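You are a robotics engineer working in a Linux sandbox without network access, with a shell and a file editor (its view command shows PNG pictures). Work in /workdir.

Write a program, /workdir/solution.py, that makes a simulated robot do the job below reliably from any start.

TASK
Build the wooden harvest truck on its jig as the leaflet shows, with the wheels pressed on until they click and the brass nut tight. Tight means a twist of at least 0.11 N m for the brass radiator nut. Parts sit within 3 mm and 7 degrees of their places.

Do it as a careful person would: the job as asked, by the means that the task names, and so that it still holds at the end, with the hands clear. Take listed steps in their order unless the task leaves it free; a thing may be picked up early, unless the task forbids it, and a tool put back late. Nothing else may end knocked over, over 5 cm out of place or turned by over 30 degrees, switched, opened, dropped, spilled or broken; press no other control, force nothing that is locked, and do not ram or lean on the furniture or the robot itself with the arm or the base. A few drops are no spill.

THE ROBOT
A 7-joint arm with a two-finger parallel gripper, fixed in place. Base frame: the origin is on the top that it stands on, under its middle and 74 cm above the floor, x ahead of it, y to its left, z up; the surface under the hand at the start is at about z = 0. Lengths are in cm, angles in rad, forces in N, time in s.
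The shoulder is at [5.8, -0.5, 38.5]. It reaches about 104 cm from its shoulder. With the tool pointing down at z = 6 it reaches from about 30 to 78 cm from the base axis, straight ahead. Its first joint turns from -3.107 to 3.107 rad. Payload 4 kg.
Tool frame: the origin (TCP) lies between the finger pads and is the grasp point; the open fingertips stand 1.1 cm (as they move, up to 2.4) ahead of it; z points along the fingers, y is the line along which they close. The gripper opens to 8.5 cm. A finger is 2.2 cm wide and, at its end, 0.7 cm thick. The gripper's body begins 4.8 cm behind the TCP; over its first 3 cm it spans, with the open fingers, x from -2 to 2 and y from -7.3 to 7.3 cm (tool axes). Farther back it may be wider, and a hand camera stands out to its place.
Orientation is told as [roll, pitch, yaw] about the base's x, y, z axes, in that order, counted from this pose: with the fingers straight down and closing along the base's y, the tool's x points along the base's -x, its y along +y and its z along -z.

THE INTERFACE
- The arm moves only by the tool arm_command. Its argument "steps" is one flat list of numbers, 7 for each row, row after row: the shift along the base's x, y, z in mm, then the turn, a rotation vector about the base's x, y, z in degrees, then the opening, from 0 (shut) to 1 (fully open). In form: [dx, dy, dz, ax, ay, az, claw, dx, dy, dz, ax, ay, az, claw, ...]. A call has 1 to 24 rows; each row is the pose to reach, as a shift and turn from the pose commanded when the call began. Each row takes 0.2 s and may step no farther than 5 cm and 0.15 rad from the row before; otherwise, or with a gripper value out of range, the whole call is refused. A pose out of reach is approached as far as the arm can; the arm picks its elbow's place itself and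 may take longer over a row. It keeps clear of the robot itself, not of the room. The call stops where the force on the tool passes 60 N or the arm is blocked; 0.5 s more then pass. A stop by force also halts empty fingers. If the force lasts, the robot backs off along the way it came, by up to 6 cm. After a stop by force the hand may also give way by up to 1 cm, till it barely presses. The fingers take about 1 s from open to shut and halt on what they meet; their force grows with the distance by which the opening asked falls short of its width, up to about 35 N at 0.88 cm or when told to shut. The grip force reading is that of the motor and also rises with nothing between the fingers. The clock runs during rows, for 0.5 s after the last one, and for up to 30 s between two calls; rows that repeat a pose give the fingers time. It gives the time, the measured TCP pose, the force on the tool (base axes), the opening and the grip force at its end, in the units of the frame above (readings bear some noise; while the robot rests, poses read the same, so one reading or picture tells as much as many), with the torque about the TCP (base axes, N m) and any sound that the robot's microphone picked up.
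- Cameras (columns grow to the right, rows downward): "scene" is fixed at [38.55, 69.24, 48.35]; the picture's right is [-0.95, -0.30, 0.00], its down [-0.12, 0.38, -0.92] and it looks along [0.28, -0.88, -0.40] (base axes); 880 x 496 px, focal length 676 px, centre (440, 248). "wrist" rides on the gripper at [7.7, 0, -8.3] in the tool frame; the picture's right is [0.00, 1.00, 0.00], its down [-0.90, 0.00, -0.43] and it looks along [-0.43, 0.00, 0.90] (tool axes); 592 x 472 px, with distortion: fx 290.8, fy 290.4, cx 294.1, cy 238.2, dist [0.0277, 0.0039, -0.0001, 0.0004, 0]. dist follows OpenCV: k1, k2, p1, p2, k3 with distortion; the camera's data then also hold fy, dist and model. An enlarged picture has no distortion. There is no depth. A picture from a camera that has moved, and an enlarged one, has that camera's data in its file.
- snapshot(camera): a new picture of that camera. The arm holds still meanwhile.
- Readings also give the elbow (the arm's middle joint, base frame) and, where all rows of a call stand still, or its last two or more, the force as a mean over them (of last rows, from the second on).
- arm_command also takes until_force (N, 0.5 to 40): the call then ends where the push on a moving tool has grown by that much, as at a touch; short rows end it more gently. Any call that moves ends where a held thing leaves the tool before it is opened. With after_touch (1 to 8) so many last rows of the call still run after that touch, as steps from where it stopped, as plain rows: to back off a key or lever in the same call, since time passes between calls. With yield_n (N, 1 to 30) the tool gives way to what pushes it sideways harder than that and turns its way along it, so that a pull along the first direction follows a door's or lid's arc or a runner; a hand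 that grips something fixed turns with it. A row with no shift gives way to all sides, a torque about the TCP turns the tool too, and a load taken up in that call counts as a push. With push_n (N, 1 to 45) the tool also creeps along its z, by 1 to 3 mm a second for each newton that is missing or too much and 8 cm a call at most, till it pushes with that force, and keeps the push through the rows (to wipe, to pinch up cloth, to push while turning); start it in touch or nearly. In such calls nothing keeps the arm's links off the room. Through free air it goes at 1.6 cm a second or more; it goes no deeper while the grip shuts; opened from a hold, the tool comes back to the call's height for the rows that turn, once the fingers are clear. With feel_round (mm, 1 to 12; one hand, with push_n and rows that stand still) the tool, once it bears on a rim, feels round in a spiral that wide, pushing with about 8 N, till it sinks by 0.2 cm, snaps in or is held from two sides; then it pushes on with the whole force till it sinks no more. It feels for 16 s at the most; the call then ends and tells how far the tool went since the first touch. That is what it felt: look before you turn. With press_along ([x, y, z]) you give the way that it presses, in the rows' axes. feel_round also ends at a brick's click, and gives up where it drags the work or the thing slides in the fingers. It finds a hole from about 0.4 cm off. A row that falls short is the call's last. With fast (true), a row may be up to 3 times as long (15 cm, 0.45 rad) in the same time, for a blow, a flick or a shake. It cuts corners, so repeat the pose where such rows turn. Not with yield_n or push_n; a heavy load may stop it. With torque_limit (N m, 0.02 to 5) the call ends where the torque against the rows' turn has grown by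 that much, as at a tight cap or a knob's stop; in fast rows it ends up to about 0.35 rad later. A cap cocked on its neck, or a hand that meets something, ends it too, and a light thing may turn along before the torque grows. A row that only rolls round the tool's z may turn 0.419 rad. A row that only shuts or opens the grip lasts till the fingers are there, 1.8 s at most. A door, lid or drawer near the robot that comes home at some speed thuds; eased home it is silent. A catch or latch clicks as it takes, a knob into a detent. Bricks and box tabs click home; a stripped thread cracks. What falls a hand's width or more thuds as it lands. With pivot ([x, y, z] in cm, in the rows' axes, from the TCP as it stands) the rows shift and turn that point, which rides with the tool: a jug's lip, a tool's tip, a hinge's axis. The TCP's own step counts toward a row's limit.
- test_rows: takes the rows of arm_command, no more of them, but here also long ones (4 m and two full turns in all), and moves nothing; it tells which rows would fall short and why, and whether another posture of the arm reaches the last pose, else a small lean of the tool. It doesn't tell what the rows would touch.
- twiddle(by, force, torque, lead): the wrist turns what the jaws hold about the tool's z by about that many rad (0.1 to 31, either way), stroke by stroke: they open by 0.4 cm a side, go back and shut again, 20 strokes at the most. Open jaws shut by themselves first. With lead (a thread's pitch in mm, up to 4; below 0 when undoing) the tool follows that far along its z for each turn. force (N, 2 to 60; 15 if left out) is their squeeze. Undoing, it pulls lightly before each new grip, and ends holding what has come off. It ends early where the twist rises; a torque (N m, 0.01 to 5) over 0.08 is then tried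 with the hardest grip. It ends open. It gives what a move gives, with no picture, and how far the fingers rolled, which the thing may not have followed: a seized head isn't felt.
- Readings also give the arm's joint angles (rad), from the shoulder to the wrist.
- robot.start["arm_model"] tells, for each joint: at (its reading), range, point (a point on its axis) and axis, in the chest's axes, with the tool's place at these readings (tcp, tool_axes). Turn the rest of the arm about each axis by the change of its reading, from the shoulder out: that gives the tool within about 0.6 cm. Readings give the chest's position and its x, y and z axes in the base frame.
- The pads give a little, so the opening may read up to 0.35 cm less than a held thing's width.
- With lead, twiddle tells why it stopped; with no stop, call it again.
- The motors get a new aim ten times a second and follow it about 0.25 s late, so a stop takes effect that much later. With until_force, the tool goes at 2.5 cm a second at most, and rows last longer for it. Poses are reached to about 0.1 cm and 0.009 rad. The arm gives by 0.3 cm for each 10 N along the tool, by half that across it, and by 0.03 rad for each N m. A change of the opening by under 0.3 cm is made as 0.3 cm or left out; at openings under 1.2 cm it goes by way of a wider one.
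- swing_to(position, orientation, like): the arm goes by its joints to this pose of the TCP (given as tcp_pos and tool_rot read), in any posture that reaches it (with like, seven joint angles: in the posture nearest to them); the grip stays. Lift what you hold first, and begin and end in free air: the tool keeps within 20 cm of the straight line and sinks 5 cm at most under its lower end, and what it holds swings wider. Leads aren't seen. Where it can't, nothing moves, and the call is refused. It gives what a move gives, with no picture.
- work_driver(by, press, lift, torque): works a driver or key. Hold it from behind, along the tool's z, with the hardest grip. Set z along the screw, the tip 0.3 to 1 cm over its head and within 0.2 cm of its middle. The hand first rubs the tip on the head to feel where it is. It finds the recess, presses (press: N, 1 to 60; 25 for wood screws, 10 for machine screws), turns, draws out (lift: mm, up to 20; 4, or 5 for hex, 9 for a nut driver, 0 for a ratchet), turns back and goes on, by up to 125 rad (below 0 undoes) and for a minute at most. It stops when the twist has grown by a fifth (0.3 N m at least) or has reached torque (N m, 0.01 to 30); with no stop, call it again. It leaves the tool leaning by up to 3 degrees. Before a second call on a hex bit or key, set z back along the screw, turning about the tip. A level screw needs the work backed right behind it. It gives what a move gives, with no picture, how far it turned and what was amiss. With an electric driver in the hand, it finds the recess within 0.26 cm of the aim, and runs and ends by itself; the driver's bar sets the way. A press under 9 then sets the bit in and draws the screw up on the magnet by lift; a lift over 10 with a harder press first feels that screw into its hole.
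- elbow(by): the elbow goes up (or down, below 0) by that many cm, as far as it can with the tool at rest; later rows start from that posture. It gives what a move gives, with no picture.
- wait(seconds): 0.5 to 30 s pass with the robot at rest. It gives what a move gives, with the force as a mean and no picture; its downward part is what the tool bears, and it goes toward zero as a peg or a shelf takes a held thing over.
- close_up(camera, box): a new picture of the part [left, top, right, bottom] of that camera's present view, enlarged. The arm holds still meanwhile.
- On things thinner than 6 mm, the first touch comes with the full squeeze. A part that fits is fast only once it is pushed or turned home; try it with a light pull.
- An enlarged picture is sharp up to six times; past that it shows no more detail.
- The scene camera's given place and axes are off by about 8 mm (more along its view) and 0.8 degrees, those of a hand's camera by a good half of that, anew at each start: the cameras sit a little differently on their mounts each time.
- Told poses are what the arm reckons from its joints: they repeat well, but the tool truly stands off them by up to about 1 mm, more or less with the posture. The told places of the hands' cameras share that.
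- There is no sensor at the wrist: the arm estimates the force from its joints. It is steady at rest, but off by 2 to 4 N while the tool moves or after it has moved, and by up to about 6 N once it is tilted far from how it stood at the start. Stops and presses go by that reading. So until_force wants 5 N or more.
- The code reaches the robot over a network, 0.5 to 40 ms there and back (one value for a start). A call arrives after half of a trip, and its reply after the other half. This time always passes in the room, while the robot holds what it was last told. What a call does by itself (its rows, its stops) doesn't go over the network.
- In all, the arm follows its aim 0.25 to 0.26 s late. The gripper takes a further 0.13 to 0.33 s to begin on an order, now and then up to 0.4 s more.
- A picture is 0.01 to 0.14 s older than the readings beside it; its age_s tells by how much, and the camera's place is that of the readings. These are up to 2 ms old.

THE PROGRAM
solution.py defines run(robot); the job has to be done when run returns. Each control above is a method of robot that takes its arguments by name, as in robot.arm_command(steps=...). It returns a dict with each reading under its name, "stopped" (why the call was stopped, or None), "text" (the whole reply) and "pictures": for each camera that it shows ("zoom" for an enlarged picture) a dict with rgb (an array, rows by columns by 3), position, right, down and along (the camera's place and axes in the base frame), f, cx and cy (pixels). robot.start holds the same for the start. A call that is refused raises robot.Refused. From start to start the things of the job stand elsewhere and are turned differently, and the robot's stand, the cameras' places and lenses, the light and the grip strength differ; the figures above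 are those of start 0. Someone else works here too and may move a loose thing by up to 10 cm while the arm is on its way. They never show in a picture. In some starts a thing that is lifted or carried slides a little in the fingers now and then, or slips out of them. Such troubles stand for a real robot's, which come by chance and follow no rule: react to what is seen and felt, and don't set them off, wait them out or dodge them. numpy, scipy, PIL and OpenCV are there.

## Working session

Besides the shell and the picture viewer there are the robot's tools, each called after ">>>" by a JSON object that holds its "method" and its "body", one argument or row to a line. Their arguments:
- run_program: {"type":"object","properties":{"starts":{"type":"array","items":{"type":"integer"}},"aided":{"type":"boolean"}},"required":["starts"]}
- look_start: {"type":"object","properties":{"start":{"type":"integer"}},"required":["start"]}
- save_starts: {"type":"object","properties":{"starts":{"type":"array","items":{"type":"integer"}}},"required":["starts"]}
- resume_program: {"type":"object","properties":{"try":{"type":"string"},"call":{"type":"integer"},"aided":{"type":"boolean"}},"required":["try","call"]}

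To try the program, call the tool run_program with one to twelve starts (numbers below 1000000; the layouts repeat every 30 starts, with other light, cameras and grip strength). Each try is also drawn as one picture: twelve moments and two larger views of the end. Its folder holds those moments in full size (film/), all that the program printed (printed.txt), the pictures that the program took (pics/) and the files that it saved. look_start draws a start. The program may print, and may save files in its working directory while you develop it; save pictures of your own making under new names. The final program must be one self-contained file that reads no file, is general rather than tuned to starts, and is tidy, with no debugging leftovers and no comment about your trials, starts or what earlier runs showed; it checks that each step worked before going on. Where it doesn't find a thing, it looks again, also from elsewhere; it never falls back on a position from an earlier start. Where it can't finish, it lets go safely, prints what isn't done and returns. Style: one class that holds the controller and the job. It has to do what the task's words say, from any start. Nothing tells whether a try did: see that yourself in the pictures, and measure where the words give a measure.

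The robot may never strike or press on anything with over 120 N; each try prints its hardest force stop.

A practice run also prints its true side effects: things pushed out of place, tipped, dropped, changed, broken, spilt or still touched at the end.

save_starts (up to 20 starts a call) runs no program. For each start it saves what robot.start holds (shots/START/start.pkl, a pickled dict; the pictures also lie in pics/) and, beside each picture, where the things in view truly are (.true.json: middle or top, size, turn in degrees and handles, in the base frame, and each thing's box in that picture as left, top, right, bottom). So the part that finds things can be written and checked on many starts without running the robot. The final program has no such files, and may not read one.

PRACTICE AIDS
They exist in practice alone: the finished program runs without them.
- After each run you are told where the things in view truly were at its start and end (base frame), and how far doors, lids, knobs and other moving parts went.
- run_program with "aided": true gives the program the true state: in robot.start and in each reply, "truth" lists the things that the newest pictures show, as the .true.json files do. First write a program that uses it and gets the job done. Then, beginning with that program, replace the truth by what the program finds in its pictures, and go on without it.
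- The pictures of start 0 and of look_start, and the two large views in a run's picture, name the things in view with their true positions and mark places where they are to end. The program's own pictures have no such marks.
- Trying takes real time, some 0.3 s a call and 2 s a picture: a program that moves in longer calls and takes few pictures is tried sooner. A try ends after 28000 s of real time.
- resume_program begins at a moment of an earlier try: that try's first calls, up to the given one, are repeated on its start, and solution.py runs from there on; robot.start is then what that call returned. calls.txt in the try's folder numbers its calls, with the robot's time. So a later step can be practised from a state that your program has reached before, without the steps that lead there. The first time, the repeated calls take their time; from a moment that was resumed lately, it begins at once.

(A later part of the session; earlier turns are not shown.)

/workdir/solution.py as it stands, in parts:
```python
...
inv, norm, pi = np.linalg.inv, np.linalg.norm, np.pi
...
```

View /workdir/runs/056_start29/film.png

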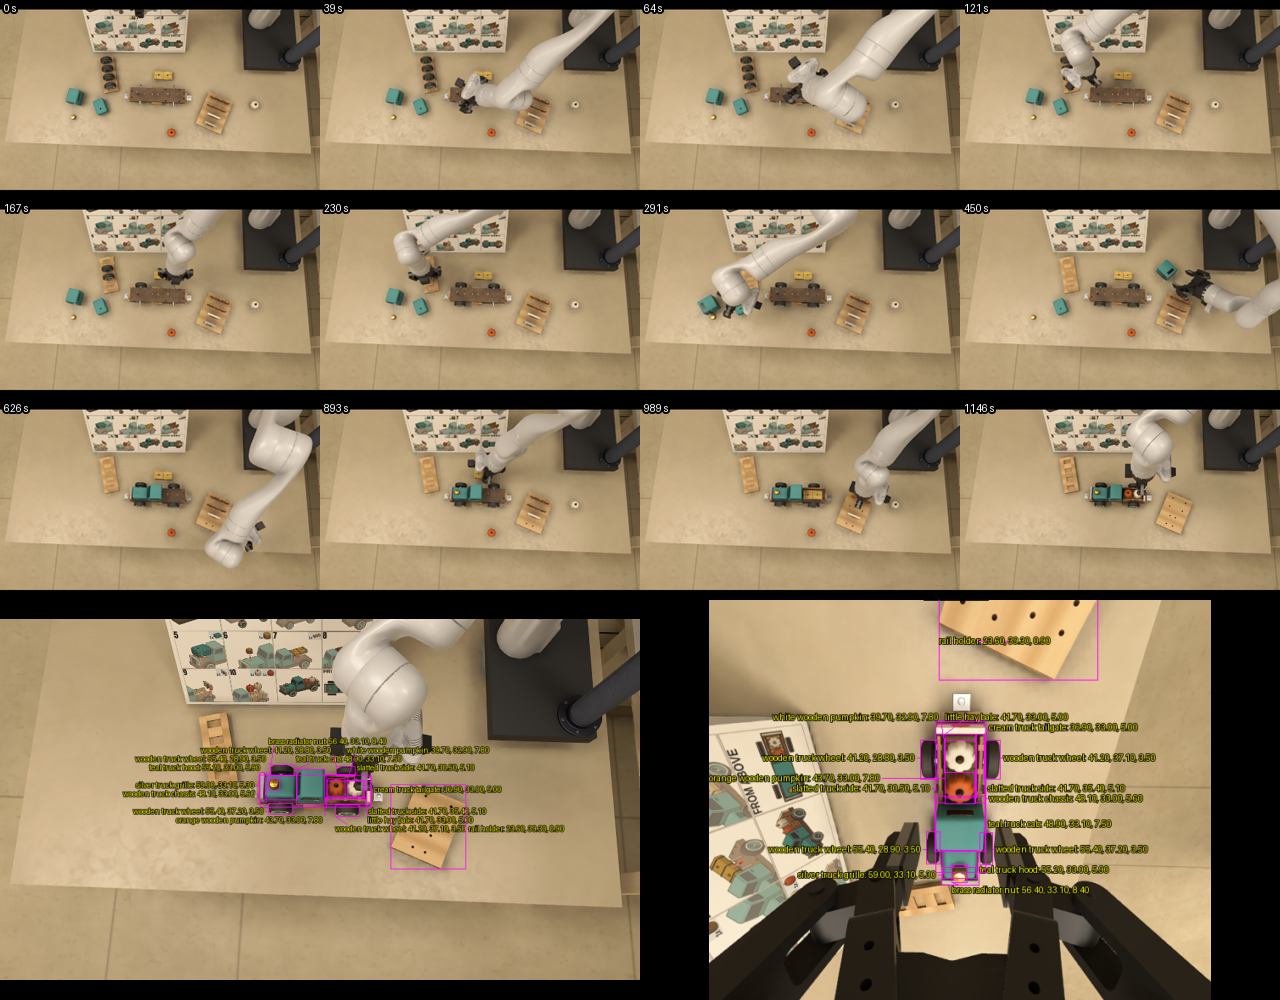

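```bash
cd /workdir && cat > /tmp/meas.py <<'E'
import numpy as np
# order: hood, cab, side, side, tailgate, grille, bale, orange, white, 4 wheels, nut, chassis  (x, y, turn)
R={
20:"60.2 8.0 180;54.0 8.0 180;46.8 10.5 0;46.7 5.6 0;42.0 8.1 -1;64.1 8.0 180;46.7 8.1 0;48.8 8.0 0;44.7 8.0 0;60.4 3.9 0;46.2 3.9 0;60.5 12.1 180;46.3 12.2 180;61.4 8.0 0;53.1 8.0 180",
21:"51.1 34.0 -136;46.6 29.7 -136;39.7 26.4 44;43.1 22.8 44;38.0 21.4 -136;53.9 36.6 -136;41.4 24.6 44;42.9 26.0 0;40.0 23.3 0;54.1 31.2 44;38.2 27.2 -136;48.4 37.1 -136;43.9 21.3 44;52.0 34.8 0;46.0 29.1 -136",
22:"32.9 44.8 88;33.0 51.0 89;30.7 58.3 89;35.5 58.2 89;33.2 63.0 89;32.8 41.0 89;33.1 58.3 -91;33.1 56.3 0;33.2 60.3 0;28.8 44.7 -91;29.0 58.9 -91;37.0 44.5 89;37.3 58.7 89;32.9 43.6 0;33.0 51.9 89",
23:"47.9 15.5 44;52.3 19.8 44;59.2 23.1 44;55.8 26.6 44;61.0 28.2 44;45.2 12.9 43;57.6 24.8 -136;56.2 23.5 0;59.0 26.2 0;55.1 28.2 -136;60.8 22.3 44;50.6 12.4 -136;44.8 18.3 44;47.0 14.7 0;53.0 20.4 44",
24:"32.9 44.8 89;33.0 51.0 89;35.6 58.2 89;30.7 58.4 89;33.2 63.0 89;32.9 41.0 89;33.1 58.3 -91;33.2 56.3 0;33.2 60.3 0;28.8 44.7 -91;29.0 58.9 -91;37.0 44.5 89;37.3 58.7 89;32.9 43.6 0;33.0 51.9 89",
25:"15.4 -48.0 -45;19.8 -52.3 -44;26.7 -55.8 -45;23.3 -59.2 -46;28.3 -60.9 135;12.8 -45.3 -45;25.0 -57.5 135;23.5 -56.1 0;26.4 -58.9 0;18.2 -44.9 135;28.3 -54.9 135;12.4 -50.7 -45;22.4 -60.8 -45;14.6 -47.1 0;20.5 -53.0 -45",
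26:"51.4 12.0 44;55.8 16.3 44;59.4 23.1 44;62.8 19.6 44;64.5 24.7 44;48.7 9.3 45;61.1 21.3 44;59.6 20.0 0;62.5 22.7 0;48.4 14.8 44;58.6 24.7 -136;54.1 8.9 44;64.3 18.7 44;50.5 11.1 0;56.5 16.9 44",
27:"33.0 44.8 90;33.0 51.1 90;35.4 58.3 90;30.5 58.3 90;32.9 63.1 89;33.0 41.0 90;33.0 58.3 90;32.9 56.3 0;32.9 60.3 0;28.9 44.6 -90;28.8 58.8 -90;37.1 44.6 90;37.1 58.8 90;33.0 43.6 0;33.0 51.9 90",
28:"32.9 39.8 88;33.0 46.0 89;35.6 53.2 89;30.7 53.3 89;33.3 58.0 -90;32.8 36.0 89;33.1 53.3 89;33.1 51.3 0;33.2 55.3 0;28.8 39.7 89;29.0 53.9 -91;37.0 39.5 89;37.3 53.7 89;32.9 38.6 0;33.0 46.9 89",
29:"55.2 33.0 -180;48.9 33.1 -180;41.7 30.5 1;41.7 35.4 -180;36.9 33.0 0;59.0 33.1 -179;41.7 33.0 -180;43.7 33.0 0;39.7 32.9 0;55.4 28.9 0;41.2 37.1 -180;55.4 37.2 -180;41.2 28.8 0;56.4 33.1 0;48.1 33.0 -180"}
W=[(x,y) for x in(-7.3,6.9) for y in(4.1,-4.1)];S=[(6.4,2.45),(6.4,-2.45)]
G=[[(-7.1,0)],[(-.9,0)],S,S,[(11.15,0)],[(-10.9,0)],[(6.4,0)],[(4.4,0)],[(8.4,0)],W,W,W,W,[(-8.3,0)]]
P=[360,360,180,180,180,360,180,0,0,180,180,180,180,0]
for k,s in R.items():
    a=np.array([r.split() for r in s.split(';')],float);c=a[-1];t=np.radians(c[2])
    l=(a[:-1,:2]-c[:2])@np.array([[np.cos(t),-np.sin(t)],[np.sin(t),np.cos(t)]])
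    d=[np.linalg.norm(np.array(g)-p,axis=1).min() for g,p in zip(G,l)]
    e=[abs((x-c[2]+p/2)%p-p/2) for x,p in zip(a[:-1,2],P) if p]
    print(k,'worst %.1f mm, %.0f deg'%(10*max(d),max(e)))
E
python /tmp/meas.py; md5sum solution.py runs/056_start2*/solution.py | cut -c1-32 | sort | uniq -c; for s in 20 21 22 23 24 25 26 27 28 29; do echo -n "$s twiddles: "; grep -c twiddle runs/056_start$s/calls.txt; done
```

```text
20 worst 1.4 mm, 1 deg
21 worst 0.9 mm, 0 deg
22 worst 0.8 mm, 1 deg
23 worst 1.1 mm, 1 deg
24 worst 1.2 mm, 0 deg
25 worst 1.1 mm, 1 deg
26 worst 0.8 mm, 1 deg
27 worst 1.1 mm, 1 deg
28 worst 1.2 mm, 1 deg
29 worst 1.4 mm, 1 deg
     11 954b44d945bd0b9660804e57f1333043
20 twiddles: 5
21 twiddles: 5
22 twiddles: 6
23 twiddles: 5
24 twiddles: 5
25 twiddles: 5
26 twiddles: 6
27 twiddles: 5
28 twiddles: 5
29 twiddles: 5
```

View /workdir/runs/056_start25/film.png

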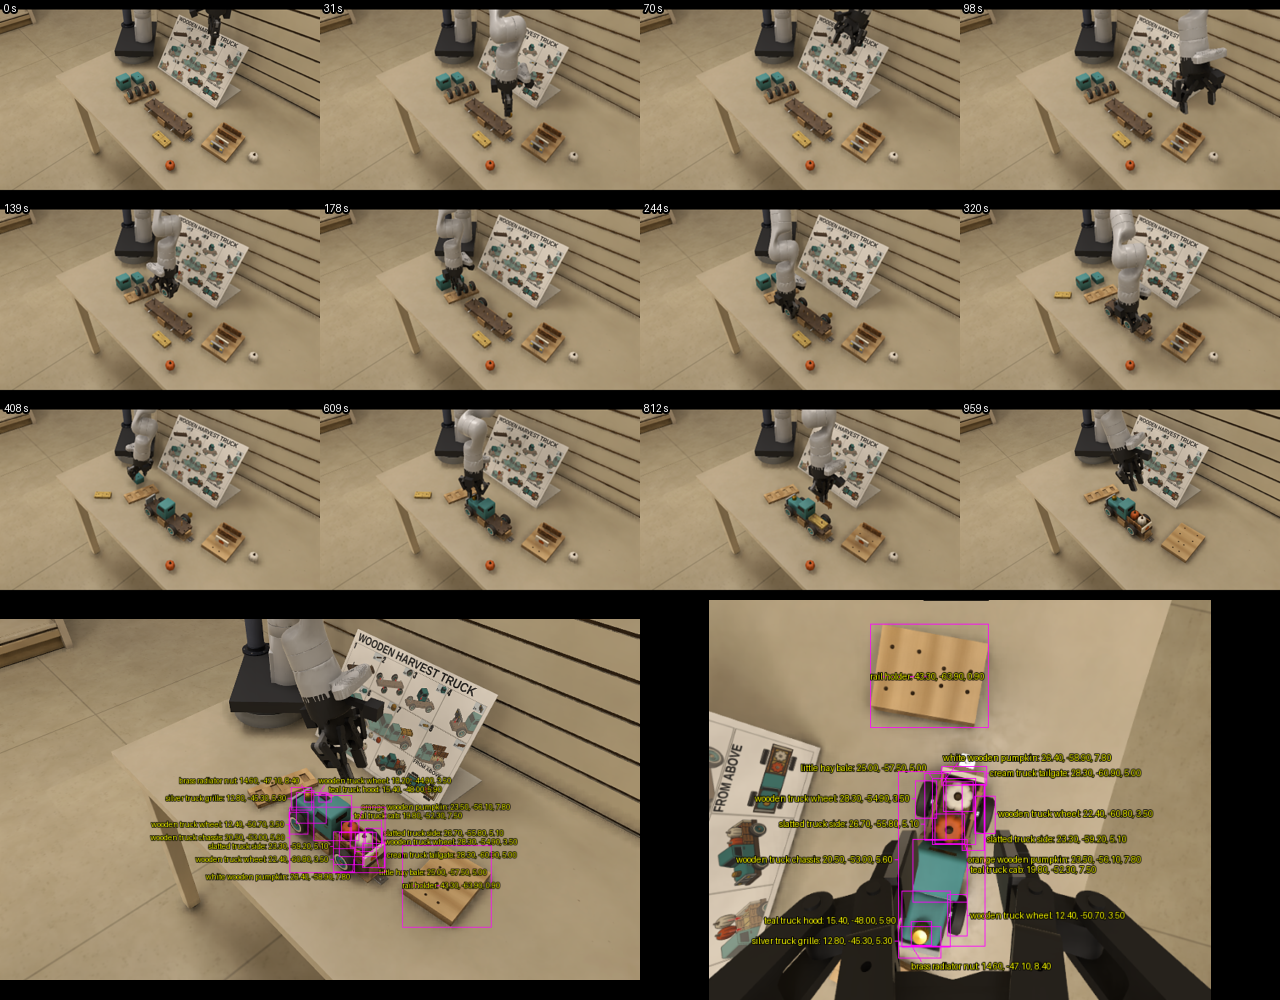

